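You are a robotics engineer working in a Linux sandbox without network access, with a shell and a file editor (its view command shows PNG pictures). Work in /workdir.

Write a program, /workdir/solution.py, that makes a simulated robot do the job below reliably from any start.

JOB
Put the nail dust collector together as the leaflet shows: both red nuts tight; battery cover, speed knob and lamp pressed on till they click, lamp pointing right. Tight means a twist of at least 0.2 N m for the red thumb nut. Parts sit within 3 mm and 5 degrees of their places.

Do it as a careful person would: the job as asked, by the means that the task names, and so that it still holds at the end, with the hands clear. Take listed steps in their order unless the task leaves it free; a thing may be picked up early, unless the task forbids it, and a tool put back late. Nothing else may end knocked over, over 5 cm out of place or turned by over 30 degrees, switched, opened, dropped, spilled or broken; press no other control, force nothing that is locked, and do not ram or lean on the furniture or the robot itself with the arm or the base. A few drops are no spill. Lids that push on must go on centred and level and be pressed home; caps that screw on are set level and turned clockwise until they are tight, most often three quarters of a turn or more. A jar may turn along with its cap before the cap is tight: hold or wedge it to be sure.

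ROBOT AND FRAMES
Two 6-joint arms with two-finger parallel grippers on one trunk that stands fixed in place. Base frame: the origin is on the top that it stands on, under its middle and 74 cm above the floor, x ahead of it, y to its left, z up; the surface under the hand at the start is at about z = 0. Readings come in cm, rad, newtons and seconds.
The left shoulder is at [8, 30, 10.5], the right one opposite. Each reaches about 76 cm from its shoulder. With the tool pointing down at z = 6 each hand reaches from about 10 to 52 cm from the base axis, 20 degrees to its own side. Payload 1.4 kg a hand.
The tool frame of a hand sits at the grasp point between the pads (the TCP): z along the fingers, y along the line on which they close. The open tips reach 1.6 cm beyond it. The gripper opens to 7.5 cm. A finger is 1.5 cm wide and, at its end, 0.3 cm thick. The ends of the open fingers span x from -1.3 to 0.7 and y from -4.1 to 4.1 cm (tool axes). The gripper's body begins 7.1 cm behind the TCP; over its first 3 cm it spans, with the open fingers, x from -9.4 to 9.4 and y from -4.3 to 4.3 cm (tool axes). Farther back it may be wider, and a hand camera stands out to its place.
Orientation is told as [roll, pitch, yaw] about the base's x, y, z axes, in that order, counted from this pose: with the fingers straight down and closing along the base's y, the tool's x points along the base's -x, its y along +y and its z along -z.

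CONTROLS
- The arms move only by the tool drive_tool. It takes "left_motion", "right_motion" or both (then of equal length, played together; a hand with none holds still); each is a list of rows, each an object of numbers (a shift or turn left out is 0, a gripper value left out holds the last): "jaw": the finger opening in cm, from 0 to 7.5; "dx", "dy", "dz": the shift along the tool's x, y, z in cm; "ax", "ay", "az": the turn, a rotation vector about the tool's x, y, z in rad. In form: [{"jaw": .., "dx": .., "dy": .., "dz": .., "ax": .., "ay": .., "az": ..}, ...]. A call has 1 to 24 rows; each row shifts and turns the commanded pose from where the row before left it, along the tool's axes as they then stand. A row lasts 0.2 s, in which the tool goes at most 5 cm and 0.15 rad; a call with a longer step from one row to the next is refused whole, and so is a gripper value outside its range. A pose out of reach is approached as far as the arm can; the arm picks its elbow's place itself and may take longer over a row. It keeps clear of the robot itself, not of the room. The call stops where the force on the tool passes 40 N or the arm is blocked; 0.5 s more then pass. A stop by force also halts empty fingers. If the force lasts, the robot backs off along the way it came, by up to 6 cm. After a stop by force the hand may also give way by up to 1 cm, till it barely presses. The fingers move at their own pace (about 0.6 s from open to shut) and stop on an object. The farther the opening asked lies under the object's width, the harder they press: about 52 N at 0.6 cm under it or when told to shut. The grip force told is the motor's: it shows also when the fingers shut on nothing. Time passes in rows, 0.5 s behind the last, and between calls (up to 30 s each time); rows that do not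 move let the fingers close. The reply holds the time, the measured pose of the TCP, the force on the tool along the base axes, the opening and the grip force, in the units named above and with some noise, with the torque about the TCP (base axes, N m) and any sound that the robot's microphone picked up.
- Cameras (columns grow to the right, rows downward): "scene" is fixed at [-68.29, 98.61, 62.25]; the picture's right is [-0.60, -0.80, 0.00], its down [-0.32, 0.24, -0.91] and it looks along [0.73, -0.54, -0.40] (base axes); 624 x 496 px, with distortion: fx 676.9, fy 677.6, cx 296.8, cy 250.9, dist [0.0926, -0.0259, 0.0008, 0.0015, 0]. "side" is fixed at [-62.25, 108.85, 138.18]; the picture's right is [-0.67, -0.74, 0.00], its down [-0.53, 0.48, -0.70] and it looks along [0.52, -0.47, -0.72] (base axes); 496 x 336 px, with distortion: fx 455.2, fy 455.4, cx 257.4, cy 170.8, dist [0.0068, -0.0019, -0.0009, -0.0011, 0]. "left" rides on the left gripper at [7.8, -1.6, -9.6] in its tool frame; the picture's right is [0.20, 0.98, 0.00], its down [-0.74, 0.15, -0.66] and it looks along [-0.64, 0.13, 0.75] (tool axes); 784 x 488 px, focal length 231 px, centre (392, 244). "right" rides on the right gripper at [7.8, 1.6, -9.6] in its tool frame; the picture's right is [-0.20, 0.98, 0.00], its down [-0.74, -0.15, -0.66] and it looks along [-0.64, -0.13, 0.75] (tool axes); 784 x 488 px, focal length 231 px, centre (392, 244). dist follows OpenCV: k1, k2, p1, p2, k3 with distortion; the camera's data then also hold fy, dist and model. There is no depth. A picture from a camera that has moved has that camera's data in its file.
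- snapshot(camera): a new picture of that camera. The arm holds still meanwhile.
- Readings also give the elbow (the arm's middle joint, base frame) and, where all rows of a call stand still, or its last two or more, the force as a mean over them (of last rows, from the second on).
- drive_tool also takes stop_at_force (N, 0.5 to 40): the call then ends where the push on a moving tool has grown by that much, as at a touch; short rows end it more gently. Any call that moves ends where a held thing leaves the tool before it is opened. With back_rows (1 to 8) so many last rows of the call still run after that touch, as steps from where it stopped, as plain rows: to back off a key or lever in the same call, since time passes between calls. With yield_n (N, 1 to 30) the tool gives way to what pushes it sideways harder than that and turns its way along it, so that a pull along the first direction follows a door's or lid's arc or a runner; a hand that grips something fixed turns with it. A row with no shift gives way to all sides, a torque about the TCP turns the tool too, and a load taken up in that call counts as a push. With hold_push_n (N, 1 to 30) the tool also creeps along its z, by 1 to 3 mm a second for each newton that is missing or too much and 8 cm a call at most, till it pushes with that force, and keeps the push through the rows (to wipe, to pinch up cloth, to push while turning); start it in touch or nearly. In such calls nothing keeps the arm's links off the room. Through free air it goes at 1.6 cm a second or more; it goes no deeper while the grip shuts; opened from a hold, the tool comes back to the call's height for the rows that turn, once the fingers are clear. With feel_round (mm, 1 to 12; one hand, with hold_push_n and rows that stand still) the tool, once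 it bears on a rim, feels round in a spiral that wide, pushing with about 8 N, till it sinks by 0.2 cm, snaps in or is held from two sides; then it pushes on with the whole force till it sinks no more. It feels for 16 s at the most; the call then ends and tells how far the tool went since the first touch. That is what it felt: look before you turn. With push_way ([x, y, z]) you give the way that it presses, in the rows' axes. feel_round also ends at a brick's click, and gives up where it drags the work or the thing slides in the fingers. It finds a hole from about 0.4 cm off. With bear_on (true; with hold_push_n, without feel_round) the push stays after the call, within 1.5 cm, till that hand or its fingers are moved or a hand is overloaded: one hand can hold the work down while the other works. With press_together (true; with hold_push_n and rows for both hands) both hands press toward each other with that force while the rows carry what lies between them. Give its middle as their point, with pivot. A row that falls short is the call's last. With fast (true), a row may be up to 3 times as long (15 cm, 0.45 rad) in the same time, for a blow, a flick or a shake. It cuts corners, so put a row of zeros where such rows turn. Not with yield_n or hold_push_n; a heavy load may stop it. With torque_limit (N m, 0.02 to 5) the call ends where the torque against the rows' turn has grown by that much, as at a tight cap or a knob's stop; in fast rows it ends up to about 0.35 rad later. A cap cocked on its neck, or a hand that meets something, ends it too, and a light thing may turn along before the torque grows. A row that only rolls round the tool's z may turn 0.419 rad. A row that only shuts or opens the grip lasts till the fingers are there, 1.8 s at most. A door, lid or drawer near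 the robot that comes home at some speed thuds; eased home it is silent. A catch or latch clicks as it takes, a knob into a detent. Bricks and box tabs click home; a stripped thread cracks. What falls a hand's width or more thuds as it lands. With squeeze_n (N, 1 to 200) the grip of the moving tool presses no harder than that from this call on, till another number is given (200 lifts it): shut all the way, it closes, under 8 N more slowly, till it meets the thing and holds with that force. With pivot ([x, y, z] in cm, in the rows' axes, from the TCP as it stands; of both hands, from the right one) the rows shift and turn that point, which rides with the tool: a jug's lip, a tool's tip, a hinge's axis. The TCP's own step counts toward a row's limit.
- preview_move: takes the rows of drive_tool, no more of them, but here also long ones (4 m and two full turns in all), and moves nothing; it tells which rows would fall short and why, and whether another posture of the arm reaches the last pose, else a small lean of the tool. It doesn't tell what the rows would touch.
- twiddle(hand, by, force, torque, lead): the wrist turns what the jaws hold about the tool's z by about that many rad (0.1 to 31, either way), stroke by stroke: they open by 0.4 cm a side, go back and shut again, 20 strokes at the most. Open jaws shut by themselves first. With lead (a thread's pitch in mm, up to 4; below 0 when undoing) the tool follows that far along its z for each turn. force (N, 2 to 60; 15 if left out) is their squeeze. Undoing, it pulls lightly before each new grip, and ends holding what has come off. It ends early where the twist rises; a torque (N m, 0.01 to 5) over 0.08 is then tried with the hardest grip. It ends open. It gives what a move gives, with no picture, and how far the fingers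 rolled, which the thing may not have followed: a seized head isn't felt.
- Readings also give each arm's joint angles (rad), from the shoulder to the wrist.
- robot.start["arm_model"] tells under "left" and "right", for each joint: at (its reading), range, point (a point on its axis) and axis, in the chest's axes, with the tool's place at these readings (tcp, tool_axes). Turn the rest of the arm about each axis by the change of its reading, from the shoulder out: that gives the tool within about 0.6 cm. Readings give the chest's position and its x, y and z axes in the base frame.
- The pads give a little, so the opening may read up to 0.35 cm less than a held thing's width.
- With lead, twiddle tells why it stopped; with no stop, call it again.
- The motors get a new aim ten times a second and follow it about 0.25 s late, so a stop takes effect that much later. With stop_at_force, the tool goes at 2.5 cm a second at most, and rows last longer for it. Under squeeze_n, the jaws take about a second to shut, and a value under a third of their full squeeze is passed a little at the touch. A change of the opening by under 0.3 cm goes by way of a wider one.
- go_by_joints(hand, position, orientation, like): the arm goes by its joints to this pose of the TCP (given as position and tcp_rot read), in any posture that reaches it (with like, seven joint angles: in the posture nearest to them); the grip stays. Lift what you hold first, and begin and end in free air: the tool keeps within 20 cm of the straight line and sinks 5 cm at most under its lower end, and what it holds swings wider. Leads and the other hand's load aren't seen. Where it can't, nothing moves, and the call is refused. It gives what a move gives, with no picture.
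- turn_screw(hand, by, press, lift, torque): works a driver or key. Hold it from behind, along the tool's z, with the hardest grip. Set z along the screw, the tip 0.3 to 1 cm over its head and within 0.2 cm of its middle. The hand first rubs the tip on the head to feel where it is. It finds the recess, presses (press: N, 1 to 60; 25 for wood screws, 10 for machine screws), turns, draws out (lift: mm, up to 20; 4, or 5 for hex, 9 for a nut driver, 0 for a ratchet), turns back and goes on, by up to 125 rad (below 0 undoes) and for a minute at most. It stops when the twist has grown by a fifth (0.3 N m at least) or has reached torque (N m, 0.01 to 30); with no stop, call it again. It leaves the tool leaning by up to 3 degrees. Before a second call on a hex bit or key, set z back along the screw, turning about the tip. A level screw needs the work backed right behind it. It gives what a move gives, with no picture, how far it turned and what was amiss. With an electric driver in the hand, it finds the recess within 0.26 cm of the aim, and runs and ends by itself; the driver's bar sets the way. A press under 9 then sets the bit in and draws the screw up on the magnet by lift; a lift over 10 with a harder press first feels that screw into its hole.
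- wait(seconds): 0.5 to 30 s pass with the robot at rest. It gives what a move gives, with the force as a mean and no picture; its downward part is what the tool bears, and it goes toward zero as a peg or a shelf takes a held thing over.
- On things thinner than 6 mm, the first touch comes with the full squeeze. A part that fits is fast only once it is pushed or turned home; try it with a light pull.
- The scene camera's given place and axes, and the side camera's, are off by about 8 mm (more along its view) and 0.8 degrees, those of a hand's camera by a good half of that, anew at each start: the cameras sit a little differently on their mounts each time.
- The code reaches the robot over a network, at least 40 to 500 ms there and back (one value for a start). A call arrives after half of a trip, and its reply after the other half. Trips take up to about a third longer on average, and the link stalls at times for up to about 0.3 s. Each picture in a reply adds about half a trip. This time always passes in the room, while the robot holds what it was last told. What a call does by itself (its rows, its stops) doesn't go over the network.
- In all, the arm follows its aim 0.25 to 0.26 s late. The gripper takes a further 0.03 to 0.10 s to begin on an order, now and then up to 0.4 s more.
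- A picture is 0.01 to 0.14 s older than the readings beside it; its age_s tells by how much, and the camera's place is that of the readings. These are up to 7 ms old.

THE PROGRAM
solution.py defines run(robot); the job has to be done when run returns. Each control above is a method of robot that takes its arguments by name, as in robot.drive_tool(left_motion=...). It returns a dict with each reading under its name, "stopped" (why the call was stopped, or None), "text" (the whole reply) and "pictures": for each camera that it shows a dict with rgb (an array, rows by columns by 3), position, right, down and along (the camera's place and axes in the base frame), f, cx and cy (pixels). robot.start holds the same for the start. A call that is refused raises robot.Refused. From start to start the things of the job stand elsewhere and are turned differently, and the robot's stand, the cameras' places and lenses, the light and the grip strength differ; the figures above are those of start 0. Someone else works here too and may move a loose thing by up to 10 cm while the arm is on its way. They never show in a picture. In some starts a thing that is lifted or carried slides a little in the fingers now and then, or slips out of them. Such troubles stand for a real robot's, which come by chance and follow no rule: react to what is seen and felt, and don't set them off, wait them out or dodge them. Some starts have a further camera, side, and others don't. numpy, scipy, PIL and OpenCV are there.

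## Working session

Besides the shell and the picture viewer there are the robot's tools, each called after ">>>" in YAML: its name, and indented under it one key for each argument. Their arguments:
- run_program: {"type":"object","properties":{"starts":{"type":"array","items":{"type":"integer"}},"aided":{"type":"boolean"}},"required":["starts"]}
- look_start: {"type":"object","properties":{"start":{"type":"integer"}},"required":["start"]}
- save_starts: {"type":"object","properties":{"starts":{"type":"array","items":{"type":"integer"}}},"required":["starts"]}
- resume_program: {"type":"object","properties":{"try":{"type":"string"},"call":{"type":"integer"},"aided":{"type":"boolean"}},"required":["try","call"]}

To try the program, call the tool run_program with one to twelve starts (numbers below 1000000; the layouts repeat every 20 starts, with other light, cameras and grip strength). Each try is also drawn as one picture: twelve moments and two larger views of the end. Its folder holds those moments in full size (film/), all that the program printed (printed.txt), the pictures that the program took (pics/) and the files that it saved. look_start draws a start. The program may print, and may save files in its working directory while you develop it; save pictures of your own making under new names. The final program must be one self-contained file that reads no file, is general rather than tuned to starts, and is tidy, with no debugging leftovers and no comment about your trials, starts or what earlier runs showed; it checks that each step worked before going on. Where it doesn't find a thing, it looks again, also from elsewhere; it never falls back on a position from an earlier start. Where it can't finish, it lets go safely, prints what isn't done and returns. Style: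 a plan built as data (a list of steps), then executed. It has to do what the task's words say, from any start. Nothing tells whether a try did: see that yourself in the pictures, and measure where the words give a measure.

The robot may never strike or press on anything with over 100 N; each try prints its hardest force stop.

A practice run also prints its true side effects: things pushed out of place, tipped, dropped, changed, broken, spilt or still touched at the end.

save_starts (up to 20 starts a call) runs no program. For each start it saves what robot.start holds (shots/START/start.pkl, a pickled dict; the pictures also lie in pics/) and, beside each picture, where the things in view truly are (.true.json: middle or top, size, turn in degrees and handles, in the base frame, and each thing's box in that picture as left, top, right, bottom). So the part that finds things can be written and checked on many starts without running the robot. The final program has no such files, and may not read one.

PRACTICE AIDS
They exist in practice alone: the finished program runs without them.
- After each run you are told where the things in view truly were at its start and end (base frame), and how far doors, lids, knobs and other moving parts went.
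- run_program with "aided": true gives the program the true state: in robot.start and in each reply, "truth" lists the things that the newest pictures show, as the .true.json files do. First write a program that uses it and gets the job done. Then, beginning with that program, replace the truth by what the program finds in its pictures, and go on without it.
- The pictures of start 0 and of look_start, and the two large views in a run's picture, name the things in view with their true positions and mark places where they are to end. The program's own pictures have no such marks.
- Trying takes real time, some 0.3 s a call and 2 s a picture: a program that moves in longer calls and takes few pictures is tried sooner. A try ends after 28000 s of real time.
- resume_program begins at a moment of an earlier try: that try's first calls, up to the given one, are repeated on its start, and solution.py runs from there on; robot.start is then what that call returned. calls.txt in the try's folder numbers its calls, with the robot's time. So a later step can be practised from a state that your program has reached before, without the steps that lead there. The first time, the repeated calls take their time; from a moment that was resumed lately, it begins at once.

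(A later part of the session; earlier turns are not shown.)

```bash
cd /workdir && cat src/f_scene.py src/g_finder.py src/h_parts.py
```

```text
# ---------------------------------------------------------------- what is known of the scene

NUDGE = spread(0.08, 0.2)
FLAT = spread([0.5, 0.5, 0.01], [0.02, 0.02, 3])
LOOSE = spread(0.3, 4)
RECOGNISED = 0.5
ROUND = 15 * DEG


class Thing:
    """A rigid thing; its pose is kept relative to what carries it (the table, an arm or the housing)."""

    def __init__(self, name, shape, period=2 * np.pi):
        self.name, self.shape, self.period = name, shape, period
        self.carrier, self.local, self.found = None, None, False

    @property
    def pose(self):
        return self.local if self.carrier is None else self.carrier.pose @ self.local

    def discernible(self, doubt):
        """This covariance without the turn about its own axis if the thing is round."""
        scale = np.r_[np.ones(5), 1 if self.period > ROUND else 0.05]
        return doubt * np.outer(scale, scale)


def misfit(thing, pose):
    """Covariance of a sighting's error that comes from a shape being slightly unlike the real thing."""
    depth = np.r_[inv(pose)[:3, 3] * 0.08 / thing.shape.radius, 0, 0, 0]
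    return spread(0.02, 0.08 + 1 / thing.shape.radius) + np.outer(depth, depth)


class Scene:
    """Joint estimate (a Kalman filter) of the arms' errors and the poses of all things."""

    def __init__(self, arms, things):
        self.arms, self.things = arms, things
        doubts = [np.diag(ERROR_DEVIATIONS ** 2)] * len(arms) + [np.eye(6)] * len(things)
        ends = np.cumsum([len(doubt) for doubt in doubts])
        self.slots = {owner: slice(end - len(doubt), end) for owner, doubt, end in zip(arms + things, doubts, ends)}
        self.doubt = block_diag(*doubts)
        for arm in arms:
            self.anchor(arm)

    def anchor(self, arm):
        """Uses that the readings place the fingers within millimetres in the middle of the arm's range."""
        read = arm.foot @ shift(33.7, 0, 1.5) @ DOWN
        joints, info = solve(arm.foot, read), inv(spread(0.35, 90))
        change, self.doubt, _ = self.weigh(self.tool_slopes(arm, joints, 0), 0, info,
                                           info @ to_twist(inv(arm.model(joints, 0)) @ read))
        self.correct(change)

    def other(self, arm):
        return self.arms[1 - self.arms.index(arm)]

    def known(self, but=()):
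        return [thing for thing in self.things if thing.found and thing not in but]

    def carried(self, carrier):
        return [thing for thing in self.known() if thing.carrier is carrier]

    def put(self, thing, pose, doubt, carrier=None):
        """Starts the estimate of a thing afresh at this pose in the base frame."""
        thing.carrier, thing.local = carrier, pose if carrier is None else inv(carrier.pose) @ pose
        thing.found, slot = True, self.slots[thing]
        self.doubt[slot] = self.doubt[:, slot] = 0
        self.unsettle(thing, doubt)

    def unsettle(self, thing, doubt):
        self.doubt[self.slots[thing], self.slots[thing]] += thing.discernible(doubt)

    def tool_slopes(self, arm, joints, play):
        """How the tool's twist in this posture depends on the estimate."""
        slopes = np.zeros((6, len(self.doubt)))
        varied = arm.model(joints, play, arm.errors + 1e-6 * np.eye(len(arm.errors)))
        slopes[:, self.slots[arm]] = to_twist(inv(arm.model(joints, play)) @ varied).T / 1e-6
        return slopes

    def expect(self, view, thing):
        """A thing's pose before the camera, and how its twist depends on the estimate and on the view's nudge."""
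        slopes = np.zeros((6, len(self.doubt)))
        slopes[:, self.slots[thing]] = np.eye(6)
        if thing.carrier is view.arm:
            return inv(view.arm.mount) @ thing.local, slopes, np.zeros((6, 6))
        if isinstance(thing.carrier, Thing):
            slopes[:, self.slots[thing.carrier]] = adjoint(inv(thing.local))
        from_tool = inv(view.tool) @ thing.pose
        by_nudge = -adjoint(inv(from_tool))
        return inv(view.arm.mount) @ from_tool, slopes + by_nudge @ self.tool_slopes(view.arm, view.joints, view.play), by_nudge

    def correct(self, change):
        for arm in self.arms:
            arm.errors = arm.errors + change[self.slots[arm]]
        for thing in self.known():
            thing.local = thing.local @ from_twist(change[self.slots[thing]])

    def weigh(self, slopes, noise, info, pull):
        """Kalman step: the change of the estimate, its new doubt, and the weighted surprise."""
        shared = self.doubt @ slopes.T
        damping = inv(np.eye(len(info)) + info @ (slopes @ shared + noise))
        doubt = self.doubt - shared @ damping @ info @ shared.T
        return shared @ damping @ pull, (doubt + doubt.T) / 2, damping @ pull

    def calibrate(self, views):
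        """Tunes the arms' errors till the rays to features that two pictures share meet."""
        pairs = list(shared_features(views))
        noise, total = block_diag(*[NUDGE] * len(views)), np.zeros(len(self.doubt))
        for tolerance in np.geomspace(0.08, 0.003, 12):
            cameras = [view.camera for view in views]
            to_base = [adjoint(view.tool) for view in views]
            info, pull = np.zeros_like(noise), np.zeros(len(noise))
            for i, j, first, second in pairs:
                a, b = first @ cameras[i][:3, :3].T, second @ cameras[j][:3, :3].T
                start, end = cameras[i][:3, 3], cameras[j][:3, 3]
                normal = np.cross(a, b)
                by_a, by_b = np.cross(a, np.cross(b, end - start)), np.cross(b, np.cross(end - start, a))
                scale = np.sqrt(norm(by_a) ** 2 + norm(by_b) ** 2 + 1)
                miss = normal @ (end - start) / scale
                rows = np.c_[np.c_[-normal, by_a - np.cross(start, normal)] @ to_base[i],
                             np.c_[normal, by_b + np.cross(end, normal)] @ to_base[j]] / scale[:, None]
                weights = min(1, 30 / len(a)) / tolerance ** 2 / (1 + (miss / tolerance) ** 2) ** 2
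                index = np.r_[6 * i:6 * i + 6, 6 * j:6 * j + 6]
                info[np.ix_(index, index)] += rows.T @ (rows * weights[:, None])
                pull[index] -= rows.T @ (weights * miss)
            slopes = np.vstack([self.tool_slopes(view.arm, view.joints, view.play) for view in views])
            pull += info @ (slopes @ total + np.concatenate([view.nudge for view in views]))
            change, doubt, surprise = self.weigh(slopes, noise, info, pull)
            self.correct(change - total)
            total = change
            for view, nudge in zip(views, (noise @ surprise).reshape(-1, 6)):
                view.nudge = nudge
        self.doubt = doubt

    def predict(self, view, thing):
        """A thing's pose before the camera and the covariance of its twist."""
        pose, slopes, by_nudge = self.expect(view, thing)
        return pose, slopes @ self.doubt @ slopes.T + by_nudge @ NUDGE @ by_nudge.T

    def sight(self, view, thing, more_doubt=0):
        pose, doubt = self.predict(view, thing)
        bodies = [(other.shape, other.pose) for other in self.known([thing])]
        return view.sight(thing.shape, pose, doubt + more_doubt, lambda points: view.hides(points, bodies))

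    def surprises(self, view, thing, sighting):
        pose, doubt = self.predict(view, thing)
        damping = inv(np.eye(6) + sighting.info @ (doubt + misfit(thing, pose)))
        return sighting.twist @ damping @ sighting.info @ sighting.twist > 25

    def recognise(self, view, thing):
        """Sights a thing where it should be or else close by, in which case it is taken to have moved."""
        steady = self.sight(view, thing)
        if steady is None or steady.match > 0.7 and not self.surprises(view, thing, steady):
            return steady
        jump = thing.discernible(FLAT if thing.carrier is None else LOOSE)
        moved = self.sight(view, thing, jump)
        margin = -0.05 if self.surprises(view, thing, steady) else 0.1
        if moved and moved.match > max(steady.match + margin, RECOGNISED):
            self.unsettle(thing, jump * self.surprises(view, thing, moved))
            return moved
        return steady

    def rate(self, thing, views):
        """How well a thing's edges and colour fit in the pictures that show it best."""
        bodies = [(other.shape, other.pose) for other in self.known([thing])]

        def showing(view):
            points = apply(inv(view.camera) @ thing.pose, thing.shape.points[::len(thing.shape.points) // 25])
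            return np.mean(~view.hides(points, bodies)) ** 2 / norm(points).mean()

        sightings = [self.sight(view, thing) for view in sorted(views, key=showing)[-4:]]
        return np.mean([s.match * s.tint for s in sightings if s] or 0)

    def observe(self, view, things):
        """Updates the estimate from a picture; returns those of the things that should show but do not."""
        view.nudge = np.zeros(6)
        sightings = {thing: self.recognise(view, thing) for thing in things}
        self.last = sightings
        seen = {thing: s for thing, s in sightings.items() if s and s.match > RECOGNISED}
        if seen:
            poses, slopes, by_nudge = zip(*(self.expect(view, thing) for thing in seen))
            slopes, by_nudge = np.vstack(slopes), np.vstack(by_nudge)
            noise = by_nudge @ NUDGE @ by_nudge.T + block_diag(*map(misfit, seen, poses))
            change, self.doubt, surprise = self.weigh(slopes, noise, block_diag(*[s.info for s in seen.values()]),
                                                      np.concatenate([s.pull for s in seen.values()]))
            self.correct(change)
            view.nudge = NUDGE @ by_nudge.T @ surprise
        return [thing for thing, s in sightings.items() if s and thing not in seen and s.length > 15 * thing.shape.radius]


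# ---------------------------------------------------------------- finding things

WALL = 72
TABLE = ((1, -85), (WALL + 2, 75))


class Chart:
    """Pictures laid over one another on level planes, where a thing's outline and colour can be sought."""

    CELL = 0.4

    def __init__(self, views, bodies, area=TABLE):
        self.views = [(view, inv(view.camera)) for view in views]
        self.bodies, self.layers, self.shares = bodies, {}, {}
        self.grid = np.stack(np.meshgrid(*[np.arange(*ends, self.CELL) for ends in zip(*area)], [0], indexing="ij"),
                             -1)[:, :, 0].astype(np.float32)

    def share(self, z):
        """How much each picture counts at each cell, by how well it shows it."""
        level = 3 * (z // 3) + 2.9
        if level not in self.shares:
            coarse = cv2.resize(self.grid, None, fx=0.25, fy=0.25) + [0, 0, level]
            weights = []
            for view, into in self.views:
                points = apply(into, coarse.reshape(-1, 3))
                sharpness = max(inv(into)[Z, 3] - level, 0) / np.maximum(norm(points), 25) ** 3
                weights.append((sharpness * ~view.hides(points, self.bodies)).reshape(coarse.shape[:2]))
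            self.shares[level] = np.float32(weights / (np.sum(weights, 0) + 4e-5))
        return self.shares[level]

    def layer(self, z, colour=None):
        """Edge directions at this height, or the likeness to a colour."""
        if (z, colour) not in self.layers:
            total = np.zeros(self.grid.shape[:2] + (1 if colour else 2,), np.float32)
            for (view, into), share in zip(self.views, self.share(z)):
                pixels = view.project(cv2.transform(self.grid, (into @ shift(z=z))[:3]))
                found = (likeness(colour, sample(view.rgb, pixels), view.table_tone)[..., None] if colour
                         else edge_field(sample(view.tones(), pixels), 0.8, 0.04))
                total += found * cv2.resize(share, total.shape[1::-1])[..., None]
            self.layers[z, colour] = total
        return self.layers[z, colour]

    def stamp(self, images, points, weights):
        """Weighted mean of the images, each read at its point's offset from every cell."""
        total = np.zeros(self.grid.shape[:2], np.float32)
        for image, cells, weight in zip(images, np.round(points[:, :2] / self.CELL).astype(int), weights / sum(weights)):
            source, target = (tuple(slice(max(s * c, 0), max(n + min(s * c, 0), 0)) for c, n in zip(cells, total.shape))
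                              for s in (1, -1))
            total[target] += np.float32(weight) * image[source]
        return total

    def candidates(self, shape, stance, period):
        """Yields (score, pose) for a shape that rests in this stance, best first."""
        random = np.random.default_rng(0)
        index = shape.facing(apply(inv(stance), [[0, 0, 1000]])[0])
        index = index[abs(shape.tangents[index] @ stance[Z, :3]) < 0.5]
        index = random.choice(index, 100, p=shape.weights[index] / shape.weights[index].sum())
        heights = [np.round(apply(stance, points)[:, Z] * 2) / 2 for points in (shape.points[index], shape.spots)]
        bearings = np.arange(12) * np.pi / 6
        edges = {z: np.maximum(np.tensordot(np.float32([np.cos(bearings), np.sin(bearings)]), self.layer(z), (0, 2)), 0)
                 for z in set(heights[0])}
        tints = [self.layer(z, shape.colour)[..., 0] for z in heights[1]]
        best, best_yaw = np.zeros((2,) + self.grid.shape[:2])
        for yaw in np.arange(0, period + 1e-6, 0.7 / norm(apply(stance, shape.points)[:, :2]).max()):
            pose = turn(Z, yaw) @ stance
            dx, dy, _ = pose[:3, :3] @ shape.tangents[index].T
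            ways = np.round(np.arctan2(-dy, dx) * 12 / np.pi).astype(int) % 12
            score = self.stamp([edges[z][way] for z, way in zip(heights[0], ways)], apply(pose, shape.points[index]),
                               np.ones(len(index)))
            score *= self.stamp(tints, apply(pose, shape.spots), np.ones(len(tints)))
            best_yaw[score > best] = yaw
            best = np.maximum(best, score)
        while best.max() > 0.03:
            cell = np.unravel_index(best.argmax(), best.shape)
            yield best[cell], shift(*self.grid[cell]) @ turn(Z, best_yaw[cell]) @ stance
            best[norm(self.grid - self.grid[cell]) < 2] = 0




# ---------------------------------------------------------------- the parts

TILTS = np.array([0, 7, 14, 21, 28, 34, 39, -8, -16, -24, -32, -39]) * DEG
ROLLS = np.array([0, 6, -6, 11, -11, 16, -16, 21, -21]) * DEG
HOVER = 1.2
WIDE, NARROW = 1.8, 0.9


@dataclass
class Grip:
    """The tool's pose on a part, the shift by which the hand comes and goes, and the widths that it grips and passes."""
    pose: np.ndarray
    standoff: np.ndarray
    width: float
    girth: float

    @property
    def tilt(self):
        return np.arccos(min(-self.pose[Z, Z], 1))

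    def opening(self, spare):
        return min(self.girth + spare, MAX_JAW)

    def ways(self, poses, rolls=0.0):
        """Pairs of tool poses, on the part and at the standoff, with the hand leaning sideways by the rolls."""
        tool = shift(z=0.35 * self.width * np.sin(np.abs(rolls))) @ self.pose @ shift(z=1) @ turn(X, rolls) @ shift(z=-1)
        return np.stack([poses @ tool, poses @ self.standoff @ tool], -3)


def grips_on(shape, width, height, degrees=(0,)):
    """The grips with the tips at this height, closing at these angles from y, that keep the hand off the shape."""
    def clearance(poses, gap):
        return min(solid.distance(apply(inv(poses @ at), above).reshape(-1, 3), 1).min(initial=1) for solid, at in hand_solids(gap))

    grips, above = [], shape.points[shape.points[:, Z] > height + 4]
    for tilt, way in lattice(TILTS, np.radians(degrees)):
        pose = shift(z=height + 0.63 * abs(np.sin(tilt))) @ turn(Z, way) @ turn(Y, -tilt) @ DOWN @ shift(0.15, 0, -TIP)
        ahead, up = 0, shape.points[:, Z].max() - height + HOVER
        if len(above):
            ahead, up = (-3.3, 5) if np.cos(way) > 0.6 else (3.3, 2.5)
        for girth in width + np.arange(4):
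            grip = Grip(pose, shift(ahead * np.cos(way), ahead * np.sin(way), up), width, girth)
            if clearance(pose, width) > 0.12 and clearance(np.linspace(*grip.ways(np.eye(4)), 6), grip.opening(NARROW)) > 0.75:
                grips.append(grip)
                break
    return grips


class Part(Thing):
    """A loose part: how it may be gripped and where it goes in the housing.

    It looks the same after a turn by `period`. It starts to engage `travel` above its seat,
    and it is in once it has sunk below `home`.
    """

    def __init__(self, name, shape, period, seat, travel, home, *holds):
        super().__init__(name, shape, period)
        self.seat, self.travel, self.home = shift(*seat), travel, home
        self.twins = turn(Z, np.arange(0, 2 * np.pi - 1e-6, period))
        self.grips = [grip for hold in holds for grip in grips_on(shape, *hold)]
        self.grip, self.seated = None, False


def make_parts():
    half, whole, ear_top = np.pi, 2 * np.pi, FLOOR + 2.4
    return [
        Part("filter", filter_shape(), half, (*WELL, LEDGE), DECK - LEDGE, 0.6, (1.0, 1.45), (4.86, 1.45, [90])),
        Part("grille", grille_shape(), half, (*WELL, REBATE), DECK - REBATE, 0.27, (0.86, 0.65), (3.9, 0.65, [90])),
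        Part("fan", fan_shape(), half, (*WELL, FLOOR), STUD_TOP - FLOOR - 2.03, 0.2, (3.58, 2.7, range(0, 180, 15))),
        Part("battery cover", cover_shape(), half, (*BAY, DECK), 1.3, 0.5, (4.42, 0.55, [90])),
        Part("battery", battery_shape(), half, (*BAY, BAY_FLOOR), DECK - BAY_FLOOR, 0.45, (3.6, 1.3, [90]), (6.92, 1.3)),
        Part("brush", brush_shape(), ROUND, (*BRUSH_HOLE, BAY_FLOOR), DECK - BAY_FLOOR, 0.45, (3.58, 4.2)),
        Part("wrist rest", rest_shape(), half, (0, REST_PINS[0][1], DECK), 0.81, 0.38, (4.74, 0.8)),
        Part("speed knob", knob_shape(), ROUND, (*SHAFT, DECK + 0.05), 1.0, 0.5, (2.6, 0.5)),
        Part("first nut", nut_shape(), ROUND, (*STUDS[0], ear_top), STUD_TOP - ear_top, 0.8, (2.52, 0.5)),
        Part("second nut", nut_shape(), ROUND, (*STUDS[1], ear_top), STUD_TOP - ear_top, 0.8, (2.52, 0.5)),
        Part("lamp", lamp_shape(), whole, (*LAMP_PIN, DECK + 0.05), 1.0, 0.5, (2.22, 2.15, range(0, 360, 15))),
    ]
```

```bash
cd /workdir && cat src/i_planner.py src/j_driver.py
```

```text
# ---------------------------------------------------------------- planning

CRUISE = 14
DETOUR = 3
LEVERS = np.array([40, 30, 25, 10, 15, 12])


def raised(pose, height):
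    return shift(z=height) @ pose


class Planner:
    """Chooses grips, places and routes that the arms can reach without touching anything."""

    def __init__(self, scene):
        self.scene = scene

    def room_at(self, points, but=(), limit=3):
        """Distance from each point to the mast and the known things, up to the limit."""
        flat = points.reshape(-1, 3)
        gaps = MAST.distance(flat, limit)
        for thing in self.scene.known(but):
            gaps = np.minimum(gaps, thing.shape.distance(apply(inv(thing.pose), flat), limit))
        return gaps.reshape(points.shape[:-1])

    def room(self, arm, joints, gap, but=(), loads=()):
        """For each posture, the least distance from the arm and its loads to anything else, the other arm being parked."""
        other, probes = self.scene.other(arm), hand_probes(SIDES[arm.hand], gap)
        outlines = [np.pad(apply(load.local, load.shape.outline), ((0, 0), (0, 1))) for load in loads]
        hand = carry(arm.model(joints, 0), np.vstack([probes, *outlines]))
        gaps = [ball_gap(hand, arm.balls(joints, (0, 1))) + 0.8, self.robots_room(arm, joints, probes)]
        for balls in (hand, arm.balls(joints, (1, 2, 3, 5))):
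            free = np.minimum(self.room_at(balls[..., :3], [*but, *loads], balls[..., 3].max() + 3), balls[..., Z])
            gaps += [(np.minimum(free, WALL - balls[..., X]) - balls[..., 3]).min(-1),
                     ball_gap(balls, other.balls(other.parked, LINK_BALLS))]
        return np.min(gaps, 0)

    def robots_room(self, arm, joints, probes):
        """The room left till the robot halts the arm to keep it off itself, or till it is where it was halted before."""
        other, hand = self.scene.other(arm), carry(arm.motor_pose(joints), probes)
        whole = np.concatenate([hand, arm.balls(joints, (2, 3, 5), True)], -2)
        return np.min([ball_gap(hand, FEET), ball_gap(hand, arm.balls(joints, (0, 1), True)),
                       ball_gap(whole, other.balls(other.parked, LINK_BALLS, True)) - 2.2,
                       norm((joints[:, None] - arm.blocked) * LEVERS).min(-1, initial=np.inf) - 3], 0)

    def route(self, arm, goal):
        """Postures from the arm's aim to the goal, raised and drawn in as needed, and a pace for each."""
        loads = self.scene.carried(arm)
        ends = np.array([arm.aim, goal])
        if arm.leeway(goal) < 0:
            raise Trouble("a pose is out of the %s arm's reach" % arm.hand)
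        least = np.minimum(self.room(arm, ends, arm.gap, loads=loads) - 0.15, 0.25)

        def room(joints):
            gaps = np.full(joints.shape[:-1], -np.inf)
            possible = arm.leeway(joints) > min(0.01, arm.leeway(ends).min() - 1e-3)
            if possible.any():
                gaps[possible] = np.concatenate([self.room(arm, some, arm.gap, loads=loads) for some in batches(joints[possible])])
            return gaps

        def needed(joints):
            return (least + 0.16 * abs(joints[:, None] - ends) @ LEVERS).min(1, initial=1.3)

        line = between(*ends, 2.5)
        for ups, backs in ((12, 1), (14, 6)):
            grid = withdrawn(line[:, None, None], 1.8 * np.arange(ups)[:, None], 3.0 * np.arange(backs), arm.limits[1][3] - 0.04)
            gaps = room(grid)
            tolls = 0.3 * np.maximum(CRUISE - arm.motor_pose(grid)[..., Z, 3], 0) + np.maximum(3 - gaps, 0)
            cells = cheapest_way(gaps > needed(line)[:, None, None], tolls)
            if cells is not None:
                return grid[cells], np.clip(gaps[cells] / 3, 0.35, 1)
        way = random_way(ends, lambda joints: room(joints) > needed(joints))
        return way, np.full(len(way), 0.4)

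    def crowding(self, arm, part, way, opening):
        """How tight it is for the hand on the way between two poses; infinite if it would touch."""
        ends = arm.joints_for(raised(way, np.array([0.3, 0])))
        if arm.leeway(ends).min() < 0.015:
            return np.inf
        room = self.room(arm, np.linspace(*ends, 3), opening, [part]).min()
        return 0.3 / (room - 0.15) if room > 0.2 else np.inf

    def best_way(self, arm, part, ways, opening, tolls=0, bound=np.inf):
        """The least cost under the bound among these pairs of tool poses, and which pair has it."""
        strains, best = strain(arm, ways) + tolls, (np.inf, 0)
        for k in np.argsort(strains, None):
            if strains.flat[k] + 0.2 >= min(best[0], bound):
                break
            index = np.unravel_index(k, strains.shape)
            best = min(best, (strains[index] + self.crowding(arm, part, ways[index], opening), k))
        return best[0], np.unravel_index(best[1], strains.shape)

    def placing(self, arm, part, poses, grip):
        """The cost of putting the part at the best of these poses with this grip, and that pose."""
        ways = grip.ways(poses)
        tolls = strain(arm, raised(ways[:, :1], part.travel + HOVER)) / 2 + 2 * grip.tilt + 1 / (MAX_JAW - grip.width)
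        cost, index = self.best_way(arm, part, ways, grip.opening(NARROW), tolls)
        return cost, poses[index]

    def mountings(self, part, seat):
        """(cost, arm, grip) for each way to put the part on its seat, best first."""
        return sorted(((self.placing(arm, part, seat @ part.twins, grip)[0], arm, grip)
                       for arm in self.scene.arms for grip in part.grips), key=lambda option: option[0])

    def picking(self, part, pose, options):
        """The best of these (toll, arm, grip) for a part at this pose: cost, arm, the grip as it then lies, and roll."""
        best = np.inf, None, None, 0
        rolls = ROLLS[:1] if isinstance(part.carrier, Thing) else ROLLS
        for toll, arm, grip in options:
            tolls = toll + 2 * grip.tilt + 12 * abs(rolls) + 1 / (MAX_JAW - grip.width)
            cost, (t, r) = self.best_way(arm, part, grip.ways(pose @ part.twins[:, None], rolls), grip.opening(WIDE), tolls, best[0])
            if cost < best[0]:
                best = cost, arm, replace(grip, pose=part.twins[t] @ grip.pose), rolls[r]
        return best

    def resting_place(self, arm, part, mountings):
        """A free place on the table for the held part, from where it can be taken with a grip that suits its seat."""
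        poses = shift(*lattice(np.arange(16, 50, 3.0), np.arange(-42, 43, 3.0)).T)[:, None] @ turn(Z, np.arange(12) * np.pi / 6)
        room = self.room_at(apply(poses, part.shape.outline), [part], 7).min(-1)
        costs = strain(arm, part.grip.ways(poses)) + np.where(room > 1.5, 6 / np.maximum(room, 1), np.inf)
        poses, costs = poses[costs < np.inf], costs[costs < np.inf]
        onward = [toll + strain(other, grip.ways(poses[:, None] @ part.twins[::len(part.twins) // 6 + 1])).min(1)
                  for toll, other, grip in mountings[:5]]
        best = np.inf, None
        for k in np.argsort(costs + np.min(onward, 0).clip(0, 20))[:30]:
            cost = costs[k] + self.placing(arm, part, poses[[k]], part.grip)[0] + min(self.picking(part, poses[k], mountings[:5])[0], 20)
            if cost < best[0]:
                best = cost, poses[k]
        if best[1] is None:
            raise Trouble("there is no place to put the %s down" % part.name)
        return best[1]

    def stroke(self, arm, part, axis):
        """The longest run of angles, in clockwise order, through which the hand can swing round a part on this axis."""
        grip = part.grips[0]
        x, y, _ = apply(inv(axis), arm.foot[None, :3, 3])[0]
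        angles = np.arctan2(-y, -x) - np.arange(-23, 24) * 6 * DEG
        joints = [arm.joints_for(raised(tools, 0.3)) for tools in np.swapaxes(grip.ways(axis @ turn(Z, angles)), 0, 1)]
        free = arm.leeway(np.array(joints)).min(0) > 0.04
        if free.any():
            free[free] = self.room(arm, joints[0][free], grip.opening(NARROW), [part]) > 0.6
        return angles[free & (np.cumsum(~free) == np.bincount(np.cumsum(~free), free).argmax())]


def strain(arm, ways):
    """How awkward these runs of tool poses are for the joints; infinite if out of reach."""
    joints = arm.rough_joints_for(ways)
    spare = arm.leeway(joints).min(-1) - 0.02
    stretch = np.maximum(0.8 - joints[..., 2].min(-1), 0)
    return np.where(spare > 0.01, 0.06 / np.maximum(spare, 0.01) + 0.1 * abs(joints[..., 0, 5]) + 2 * stretch, np.inf)


def ball_gap(some, others):
    """Least distance between two sets of balls."""
    a, b = some[..., :3], others[..., :3]
    squares = (a * a).sum(-1)[..., None] + (b * b).sum(-1)[..., None, :] - 2 * a @ np.swapaxes(b, -1, -2)
    return (np.sqrt(abs(squares)) - some[..., 3:] - others[..., None, :, 3]).min((-1, -2))


def batches(items, size=300):
    return np.array_split(items, len(items) // size + 1)


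def between(start, end, step):
    return np.linspace(start, end, int(abs(end - start) @ LEVERS / step) + 2)


def random_way(ends, free):
    """Postures from one end to the other, found by growing trees of free moves from both till they meet."""
    random, trees = np.random.default_rng(), [[[end]] for end in ends]
    for first in [0, 1] * 400:
        target = ends[first] + random.normal(size=6) * 20 ** random.random() / LEVERS
        for tree in trees[first], trees[1 - first]:
            branch = min(tree, key=lambda way: norm((way[-1] - target) * LEVERS))
            line = between(branch[-1], target, 0.8)[1:]
            reached = np.logical_and.accumulate(free(line))
            tree.append([*branch, *line[reached]])
            target = tree[-1][-1]
        if reached.all():
            return np.array(trees[0][-1] + trees[1][-1][::-1])
    raise Trouble("there is no free way for the arm")


def cheapest_way(free, tolls):
    """Free cells on the cheapest way along a grid's first axis, where each step ahead pays a toll; None if blocked."""
    cells = np.argwhere(free)
    if not (free[0, 0, 0] and free[-1, 0, 0]):
        return None
    a, b = KDTree(cells).query_pairs(1.5, output_type="ndarray").T
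    costs = norm(cells[a] - cells[b]) + (cells[a, 0] != cells[b, 0]) * np.maximum(tolls[free][a], tolls[free][b])
    _, previous = dijkstra(csr_matrix((costs, (a, b)), (len(cells),) * 2), False, 0, True)
    way = [np.searchsorted(cells[:, 0], len(free) - 1)]
    while way[-1] > 0:
        way.append(previous[way[-1]])
    return tuple(cells[way[::-1]].T) if way[-1] == 0 else None


# ---------------------------------------------------------------- moving

ROW_KEYS = ("dx", "dy", "dz", "ax", "ay", "az")
ROWS_PER_CALL = 24


class Driver:
    """Turns wished-for postures into calls to the robot and keeps the arms' readings current."""

    def __init__(self, robot, arms):
        self.robot, self.arms = robot, arms
        self.clicks = []

    def call(self, control, **arguments):
        try:
            reply = getattr(self.robot, control)(**arguments)
        except self.robot.Refused as refusal:
            raise Trouble("%s was refused: %s" % (control, refusal)) from refusal
        for arm in self.arms:
            arm.note(reply)
            if arm.hand + "_motion" in arguments:
                self.clicks += [(sound, arm.pose[:3, 3]) for sound in re.findall("snap|pop", str(reply.get("heard")))]
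        return reply

    def picture(self, arm):
        return View(arm, self.robot.snapshot(camera=arm.hand)["pictures"][arm.hand], self.arms)

    def outlook(self, arm, joints):
        """A stand-in view that tells what would show from this posture."""
        moved = copy(arm)
        moved.joints = joints
        return View(moved, self.robot.start["pictures"][arm.hand], [moved])

    def follow(self, ways, pace=1.0, jaw=None, still=0, **options):
        """Leads each arm from its aim through its postures, easing in and out; returns the last reply."""
        timed = {}
        for arm, postures in ways.items():
            knots = np.vstack([arm.aim, postures])
            if np.isnan(knots).any():
                raise Trouble("a pose is out of the %s arm's reach" % arm.hand)
            dense = np.vstack([knots[0], *np.linspace(knots[:-1], knots[1:], 11, axis=1)[:, 1:]])
            tools = arm.motor_pose(dense)
            steps = to_twist(inv(tools[:-1]) @ tools[1:])
            rows = np.max([norm(steps[:, :3]) / 4, norm(steps[:, 3:]) / 0.14, abs(np.diff(dense, axis=0)).max(1) / 0.16], 0)
            timed[arm] = dense, np.r_[0, np.cumsum(rows / np.repeat(pace * np.ones(len(knots) - 1), 10) + 1e-9)]
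        count = int(np.ceil(max(clock[-1] for _, clock in timed.values())))
        shares = np.cumsum([0, 0.5] + [1] * (count - 1) + [0.5, 0.2] if count > 1 else [0, 1])
        motions, passed = {}, {}
        for arm, (dense, clock) in timed.items():
            passed[arm] = np.transpose([np.interp(shares / shares[-1] * clock[-1], clock, joint) for joint in dense.T])
            tools = arm.motor_pose(passed[arm])
            motions[arm] = [dict(zip(ROW_KEYS, row)) for row in to_twist(inv(tools[:-1]) @ tools[1:]).tolist()] + [{}] * still
            if jaw is not None:
                motions[arm][0]["jaw"] = float(jaw)
        for first in range(0, len(shares) - 1 + still, ROWS_PER_CALL):
            for arm in ways:
                for arm.aim in passed[arm][first:first + ROWS_PER_CALL + 1]:
                    arm.pass_through(np.clip(arm.passed, arm.aim - STICKING, arm.aim + STICKING))
            reply = self.call("drive_tool", **options,
                              **{arm.hand + "_motion": rows[first:first + ROWS_PER_CALL] for arm, rows in motions.items()})
            if reply["stopped"]:
                for arm in ways:
                    arm.aim = arm.joints
                break
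        return reply

    def move(self, ways, **options):
        """The same through free air, where any stop is trouble."""
        reply = self.follow(ways, **options)
        for arm in ways:
            arm.aim = np.clip(arm.aim, arm.joints - 2 * STICKING, arm.joints + 2 * STICKING)
        if reply["stopped"]:
            raise Trouble(reply["stopped"])
        return reply

    @staticmethod
    def line(arm, tool):
        """Postures along the straight line from the arm's aim to this true pose."""
        start = arm.tool_at(arm.aim)
        return arm.joints_for(start @ from_twist(np.linspace(0, 1, 7)[1:, None] * to_twist(inv(start) @ tool)))

    def glide(self, arm, tool, pace=0.4, **options):
        return self.move({arm: self.line(arm, tool)}, pace=pace, **options)

    def settle(self, arm, tool, tolerance, tries=6):
        """Corrects for the joints' friction till the fingertips lie where this pose puts them."""
        wanted = arm.joints_for(tool)
        for _ in range(tries):
            if norm((arm.pose - tool)[:3] @ [0, 0, TIP, 1] * [1, 1, 0.7]) < tolerance:
                break
            aim = arm.aim + 0.8 * (wanted - arm.joints)
            self.move({arm: np.clip(aim, wanted - 1.5 * STICKING, wanted + 1.5 * STICKING)})
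```

```bash
cd /workdir && cat src/k_job.py src/l_plan.py
```

```text
# ---------------------------------------------------------------- the job

SURVEY = ([(0, 30, 29, 0.3, 0, 0), (-1.1, 22, 26, 0.15, 0, 0)]
          + [(swing, 20, 31, 0.4, -0.55, 1.57) for swing in (-1.3, -0.65, 0, 0.65, 1.3)]
          + [(1.1, 22, 26, 0.15, 0, 0)]
          + [(swing, 34, 31, 0.42, 0.55, -1.57) for swing in (1.4, 0.8, 0.2, -0.4, -1.0)])
LOOKOUTS = np.array([posture(swing, reach, 27, 0.32, -0.35 * spin, spin)
                     for swing, reach, spin in lattice(np.linspace(-1.75, 1.75, 11), (16, 26, 36), (-1.5, 0, 1.5))])
MAX_LEAD = np.array([0.55, 0.55, 1.5 * DEG])
LIGHT_SQUEEZE, FULL_SQUEEZE = 20, 200
PUSHES = (7, 11, 16, 22)
SNUG, TIGHT = 0.14, 0.38
MAX_TURNS = 10


class Missing(Trouble):
    """A thing is not where it should be."""

    def __init__(self, thing):
        super().__init__("the %s is not where it should be" % thing.name)
        self.thing = thing


class Job:
    """The skills that the plan's steps are made of."""

    def __init__(self, robot):
        self.arms = [Arm(hand, robot.start) for hand in SIDES]
        self.housing, self.leaflet = Thing("housing", housing_shape()), Thing("leaflet", leaflet_shape())
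        self.parts = {part.name: part for part in make_parts()}
        self.scene = Scene(self.arms, [self.housing, self.leaflet, *self.parts.values()])
        self.planner, self.driver = Planner(self.scene), Driver(robot, self.arms)
        self.pressed = set()

    # Looking

    def survey(self):
        self.driver.move({arm: posture(arm.aim[0], 34, 29, 0.35, *arm.aim[4:]) for arm in self.arms})
        views = []
        for stop in SURVEY:
            self.driver.move({arm: posture(*stop) for arm in self.arms}, still=1)
            views += [self.driver.picture(arm) for arm in self.arms]
        for arm in self.arms:
            calibrate_mount([view for view in views if view.arm is arm])
        self.scene.calibrate(views)
        for things in ([self.housing], [self.leaflet], self.parts.values()):
            self.find(things, views)
        self.driver.move({arm: arm.parked for arm in self.arms})

    def find(self, things, views, area=TABLE):
        """Places each thing where it fits the pictures best: on the table, where it was last, or on its seat."""
        aside = [other for other in self.scene.things if other in things or other.carrier in things]
        chart = Chart(views, [(other.shape, other.pose) for other in self.scene.known(aside)], area)
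        for thing in things:
            thing.found, rated = False, []
            flat = FLAT + (thing is self.leaflet) * spread([2, 0, 0], 0)
            free = (pose for _, pose in chart.candidates(thing.shape, np.eye(4), thing.period)
                    if self.planner.room_at(apply(pose, thing.shape.spots), self.scene.carried(thing)).min() > 0)
            guesses = [(pose, flat, None) for pose in itertools.islice(free, 3)]
            if thing.carrier is self.housing:
                guesses.append((thing.pose, LOOSE, self.housing))
            for guess in guesses:
                self.scene.put(thing, *guess)
                rated.append(self.scene.rate(thing, views))
            if guesses:
                self.scene.put(thing, *guesses[np.argmax(rated)])
            thing.found = max(rated, default=0) > 0.3
            DEV(self, thing, "FOUND", np.array(rated), thing.found and thing.pose[:3, 3])
        for view in views:
            self.scene.observe(view, self.scene.known())

    def look(self, arm, *wanted):
        """Takes a picture in which the wanted things have to show unless something hides them."""
        view = self.driver.picture(arm)
        missing = self.scene.observe(view, self.scene.known([self.leaflet, *self.scene.carried(self.scene.other(arm))]))
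        arm.nudge, arm.nudged_at = view.nudge, view.joints
        for thing in wanted:
            if thing in missing:
                raise Missing(thing)
        return view

    def look_over(self, points, count, but=()):
        """Pictures from the lookouts of the empty hands that together show these points best."""
        bodies = [(thing.shape, thing.pose) for thing in self.scene.known(but)]
        stops = [(arm, joints) for arm in self.arms if not self.scene.carried(arm)
                 for joints in LOOKOUTS[self.planner.room(arm, LOOKOUTS, MAX_JAW) > 2]]
        shown = np.array([self.driver.outlook(*stop).shows(points, bodies) for stop in stops])
        chosen = []
        for _ in range(count):
            chosen.append(shown.sum(1).argmax())
            shown *= np.where(shown[chosen[-1]] > 0, 0.4, 1)
            shown[chosen[-1]] = 0
        views = []
        for arm, joints in (stops[k] for k in sorted(set(chosen))):
            self.travel(arm, joints)
            views.append(self.look(arm))
        return views

    def search(self, thing):
        """Looks for a thing from new places: round where it was last, and then all over the table."""
        areas = [(TABLE, 14)]
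        if thing.found:
            areas.insert(0, (thing.pose[:2, 3] + np.array([[-1], [1]]) * (13 + thing.shape.radius), 4))
        for area, count in areas:
            self.find([thing], self.look_over(lattice(*np.linspace(*area, 3 * count).T, [1]), count, [thing]), area)
            if thing.found:
                return
        raise Trouble("the %s is nowhere to be seen" % thing.name)

    def judge(self, part):
        """Decides whether a part sits on its seat; if so, it is from then on a landmark of the housing."""
        seats = self.housing.pose @ part.seat @ part.twins
        seat = seats[norm(to_twist(inv(seats) @ part.pose)[:, 3:]).argmin()]
        x, y, *_, yaw = to_twist(inv(seat) @ part.pose)
        rise = apply(part.pose - seat, part.shape.outline)[:, Z].max()
        part.seated = np.hypot(x, y) < 0.45 and -1 < rise < part.home + 0.2 and (abs(yaw) < 4 * DEG or part.period == ROUND)
        DEV(self, part, "JUDGE", off(self, part) / _U, round(rise, 2), part.seated)
        if part.seated:
            self.scene.put(part, seat @ turn(Z, yaw), spread([0.07, 0.07, 0.03 + 0.5 * (rise > 0.4)], [0.2, 0.2, 0.6]), self.housing)

    def clicked(self, part):
        """Whether the last sound from the part's catch was that of its taking."""
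        sounds = [sound for sound, at in self.driver.clicks
                  if part is min(self.pressed, key=lambda other: norm((self.housing.pose @ other.seat)[:3, 3] - at))]
        return sounds[-1:] == ["snap"]

    # Moving

    def travel(self, arm, joints, short=0):
        """Moves an arm to a posture, or to so many cm short of it, with the other arm out of the way."""
        if joints is not arm.parked:
            self.park(self.scene.other(arm))
        postures, paces = self.planner.route(arm, joints)
        far = norm(arm.motor_pose(postures)[:, :3, 3] - arm.motor_pose(joints)[:3, 3]) >= short
        if far[1:].any():
            end = np.flatnonzero(far)[-1] + 1
            self.driver.move({arm: postures[:end]}, pace=paces[:end])

    def park(self, arm):
        if norm(arm.joints - arm.parked) > 0.05:
            self.travel(arm, arm.parked)

    def jaws(self, arm, opening, **options):
        self.driver.call("drive_tool", **{arm.hand + "_motion": [{"jaw": float(opening)}]}, **options)

    # Handling

    @staticmethod
    def holds(arm, part):
        return -0.5 < arm.gap - part.grip.width < 0.35

    def check_grip(self, arm, part):
        if not self.holds(arm, part):
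            raise Missing(part)

    def reach(self, arm, part, grip, roll=0.0):
        """Brings the open fingers round a part."""
        part.grip = grip
        self.travel(arm, arm.joints_for(grip.ways(part.pose, roll)[1]), short=8)
        self.jaws(arm, grip.opening(WIDE))
        self.look(arm)
        self.travel(arm, arm.joints_for(grip.ways(part.pose, roll)[1]))
        self.scene.unsettle(part, FLAT / 50)
        self.look(arm, part)
        self.driver.glide(arm, raised(grip.ways(part.pose, roll)[0], 0.1))
        self.look(arm)
        self.driver.settle(arm, grip.ways(part.pose, roll)[0], 0.12, 4)

    def pick(self, arm, part, grip, roll):
        self.reach(arm, part, grip, roll)
        self.jaws(arm, 0, squeeze_n=FULL_SQUEEZE)
        aligned = grip.ways(part.pose, roll)[0] @ inv(grip.pose)
        self.scene.put(part, aligned, spread([0.15, 0.15, 0.06], 1.2) + LOOSE * abs(roll) / 0.2, arm)
        self.driver.glide(arm, raised(arm.pose, 2))
        self.check_grip(arm, part)
        self.look(arm, part)

    def let_go(self, arm, part):
        self.driver.follow({arm: arm.joints})
        self.jaws(arm, max(part.grip.opening(NARROW), min(arm.gap + NARROW, MAX_JAW)))
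        self.driver.glide(arm, part.pose @ part.grip.standoff @ inv(part.pose) @ arm.pose)

    def set_down(self, arm, part, pose):
        self.travel(arm, arm.joints_for(raised(pose, HOVER) @ inv(part.local)))
        self.look(arm)
        self.driver.follow({arm: self.driver.line(arm, raised(pose, -0.35) @ inv(part.local))}, pace=0.1)
        self.scene.put(part, pose, FLAT / 2)
        self.let_go(arm, part)
        self.look(arm, part)

    def fetch(self, part):
        """Gets the part into a hand that can mount it, if need be by way of the table; returns its place in the housing."""
        for thing in (self.housing, part):
            if not thing.found:
                self.search(thing)
        mountings = self.planner.mountings(part, self.housing.pose @ part.seat)
        detour = mountings[0][0] + DETOUR
        for _ in range(3):
            if part.carrier not in self.arms:
                _, arm, grip, roll = self.planner.picking(part, part.pose, [(min(cost, detour), *how) for cost, *how in mountings])
                if arm is None:
                    raise Trouble("the %s or its seat is out of reach" % part.name)
                DEV(self, part, "PICK", arm.hand, round(grip.tilt / DEG), round(roll / DEG), grip.width)
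                self.pick(arm, part, grip, roll)
            arm, part.grip = part.carrier, replace(part.grip, pose=inv(part.local))
            cost, pose = self.planner.placing(arm, part, self.housing.pose @ part.seat @ part.twins, part.grip)
            if cost < detour + 1.5:
                return inv(self.housing.pose) @ pose
            DEV(self, part, "RELAY", cost, detour)
            self.set_down(arm, part, self.planner.resting_place(arm, part, mountings))
        raise Trouble("no grip on the %s suits its seat" % part.name)

    def insert(self, arm, part, place):
        """Lowers the part into its place; where it lands on a rim, it is lifted and tried at the likeliest spot left."""
        spots = lattice(*[np.linspace(-0.4, 0.4, 21)] * 2)
        chances = (1 + (norm(spots) / 0.18) ** 2) ** -2
        lead, lag, lift, pecks = np.zeros(3), 0.1, [], 0

        def at(level):
            x, y, yaw = np.r_[spots[chances.argmax()], 0] + lead
            return arm.joints_for(self.housing.pose @ shift(x, y, level - lag) @ place @ turn(Z, yaw) @ inv(part.local))

        def offset():
            pose = inv(self.housing.pose) @ part.pose
            return np.r_[(pose - place)[:3, 3], to_twist(inv(place) @ pose)[5]]

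        self.scene.unsettle(self.housing, FLAT / 100)
        for short in (8, 0):
            self.travel(arm, at(part.travel + HOVER), short)
            self.scene.unsettle(part, LOOSE / 100)
            self.look(arm, self.housing, part)
        for _ in range(36):
            before = offset()[Z]
            engaged = before < part.travel - 0.4
            level = before - (0.5 if engaged else 0.38)
            self.driver.follow({arm: lift + [at(level)]}, pace=0.1)
            self.check_grip(arm, part)
            blocked, lift = before - 0.12 < offset()[Z] < part.travel + 0.4, []
            if blocked and pecks % 4 == 0:
                self.scene.unsettle(part, LOOSE / 100)
                self.look(arm)
            x, y, height, yaw = offset()
            DEV(self, part, "ins", offset() / [1, 1, 1, DEG], spots[chances.argmax()], lead / [1, 1, DEG], round(lag, 2), blocked)
            if blocked and height < part.home:
                return
            if height > part.travel + 0.4:
                lag = np.clip(lag + 0.7 * (height - level), -0.5, 0.8)
            if blocked or not engaged:
                lead = np.clip(lead + 0.55 * (np.r_[spots[chances.argmax()], 0] - [x, y, yaw]), -MAX_LEAD, MAX_LEAD)
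            if blocked:
                chances *= 1 - 0.8 * np.exp(-(norm(spots - [x, y]) / 0.07) ** 2)
                lift, pecks = [at(height + 0.65)], pecks + 1
        raise Trouble("the %s does not go in" % part.name)

    def mount(self, part):
        place = self.fetch(part)
        self.insert(part.carrier, part, place)
        return part.carrier

    def regrip(self, part):
        _, arm, grip, _ = self.planner.picking(part, part.pose, [(0, arm, grip) for arm in self.arms for grip in part.grips])
        if arm is None:
            raise Trouble("the %s is out of reach" % part.name)
        self.reach(arm, part, grip)
        self.jaws(arm, 0, squeeze_n=FULL_SQUEEZE)
        self.check_grip(arm, part)
        return arm

    def release(self, arm, part):
        """Lets go of a mounted part and checks that it sits."""
        self.scene.put(part, part.pose, spread(0.12, 1), self.housing)
        self.let_go(arm, part)
        self.look(arm, self.housing, part)
        self.judge(part)
        if not part.seated:
            raise Missing(part)

    def recover(self, trouble):
        """Frees the hands of what they do not hold properly, and finds out where a missing thing is."""
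        lost = [trouble.thing] if isinstance(trouble, Missing) else []
        for arm in self.arms:
            for part in self.scene.carried(arm):
                if not self.holds(arm, part):
                    self.scene.put(part, part.pose, LOOSE, self.housing)
                    lost = [part]
            if not self.scene.carried(arm) and arm.squeeze > 3:
                self.jaws(arm, min(arm.gap + NARROW, MAX_JAW))
        for thing in lost:
            if thing.carrier in self.arms:
                self.scene.unsettle(thing, 6 * LOOSE)
                self.look(thing.carrier)
            else:
                self.search(thing)
                if thing is not self.housing:
                    self.judge(thing)

    def withdraw(self):
        """Puts down what the hands still hold and parks them."""
        for arm in self.arms:
            for part in self.scene.carried(arm):
                self.set_down(arm, part, self.planner.resting_place(arm, part, [(0, arm, part.grip)]))
            self.park(arm)

    # The kinds of step

    def place(self, part):
        if not part.seated:
            self.release(self.mount(part), part)

    def press_on(self, part):
        self.pressed.add(part)
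        if part.seated and self.clicked(part):
            return
        arm = self.regrip(part) if part.seated else self.mount(part)
        for force in PUSHES:
            if not self.clicked(part):
                lever = (inv(arm.pose) @ part.pose)[:3, 3]
                self.driver.follow({arm: arm.joints + windup(arm.joints, lever, force)}, pace=0.2)
                DEV(self, part, "push", force)
        self.release(arm, part)
        if not self.clicked(part):
            raise Trouble("the %s has not clicked" % part.name)

    def tighten(self, part):
        """Runs a nut down in strokes with a light grip, then tightens it bit by bit with the full grip."""
        def tools(angles, level):
            return self.housing.pose @ part.seat @ shift(z=level) @ turn(Z, angles) @ grip.pose

        self.place(part)
        arm, angles = max(((arm, self.planner.stroke(arm, part, self.housing.pose @ part.seat)) for arm in self.arms),
                          key=lambda option: len(option[1]))
        if len(angles) < 4:
            raise Trouble("there is no room to turn the %s" % part.name)
        DEV(self, part, "stroke", arm.hand, angles[[0, -1]] / DEG)
        grip = part.grip = part.grips[0]
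        now, snug = angles.mean(), False
        self.travel(arm, arm.joints_for(grip.standoff @ tools(now, 0.8)))
        self.jaws(arm, grip.opening(WIDE))
        self.look(arm, self.housing, part)
        self.driver.glide(arm, tools(now, 0.3))
        for stroke in range(int(MAX_TURNS * 2 * np.pi / np.ptp(angles))):
            self.jaws(arm, grip.opening(NARROW))
            self.driver.move({arm: arm.joints_for(tools(np.linspace(now, angles[0], 12), 0.25))})
            if stroke % 3 == 0:
                self.scene.unsettle(part, spread([0.02, 0.02, 0.15], 1))
                self.look(arm)
            self.driver.settle(arm, tools(angles[0], 0.25), 0.17)
            self.jaws(arm, 0, squeeze_n=FULL_SQUEEZE if snug else LIGHT_SQUEEZE)
            self.check_grip(arm, part)
            for piece in np.array_split(arm.joints_for(tools(angles[1:], 0.1)), len(angles) - 1 if snug else 1):
                self.driver.follow({arm: piece})
                if snug and arm.torque[Z] > TIGHT:
                    self.scene.put(part, self.housing.pose @ part.seat, spread(0.05, 1), self.housing)
                    return self.release(arm, part)
            snug, now = arm.torque[Z] > SNUG, angles[-1]
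            DEV(self, part, "stroke", stroke, arm.torque, snug)
        raise Trouble("the %s does not get tight" % part.name)


# ---------------------------------------------------------------- the plan

ATTEMPTS = 6
PLAN = [
    (Job.survey,),
    (Job.place, "fan"),
    (Job.place, "first nut"),
    (Job.tighten, "first nut"),
    (Job.place, "second nut"),
    (Job.tighten, "second nut"),
    (Job.place, "filter"),
    (Job.place, "grille"),
    (Job.place, "battery"),
    (Job.press_on, "battery cover"),
    (Job.press_on, "speed knob"),
    (Job.place, "wrist rest"),
    (Job.press_on, "lamp"),
    (Job.place, "brush"),
    (Job.withdraw,),
]


def describe(step):
    return " ".join([step[0].__name__.replace("_", " "), *step[1:]])


def perform(job, step):
    """Does a step, recovering from trouble and trying again; tells whether it worked."""
    skill, *names = step
    trouble = None
    for _ in range(ATTEMPTS):
        try:
            if trouble:
                job.recover(trouble)
            skill(job, *(job.parts[name] for name in names))
            return True
        except Trouble as error:
            print("%s: %s" % (describe(step), error))
            trouble = error
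    return False


def run(robot):
    job = Job(robot)
    for number, step in enumerate(PLAN):
        if not perform(job, step):
            with suppress(Trouble):
                job.recover(None)
            perform(job, PLAN[-1])
            print("Not done:", "; ".join(map(describe, PLAN[number:])))
            return
    print("The dust collector is put together.")
```

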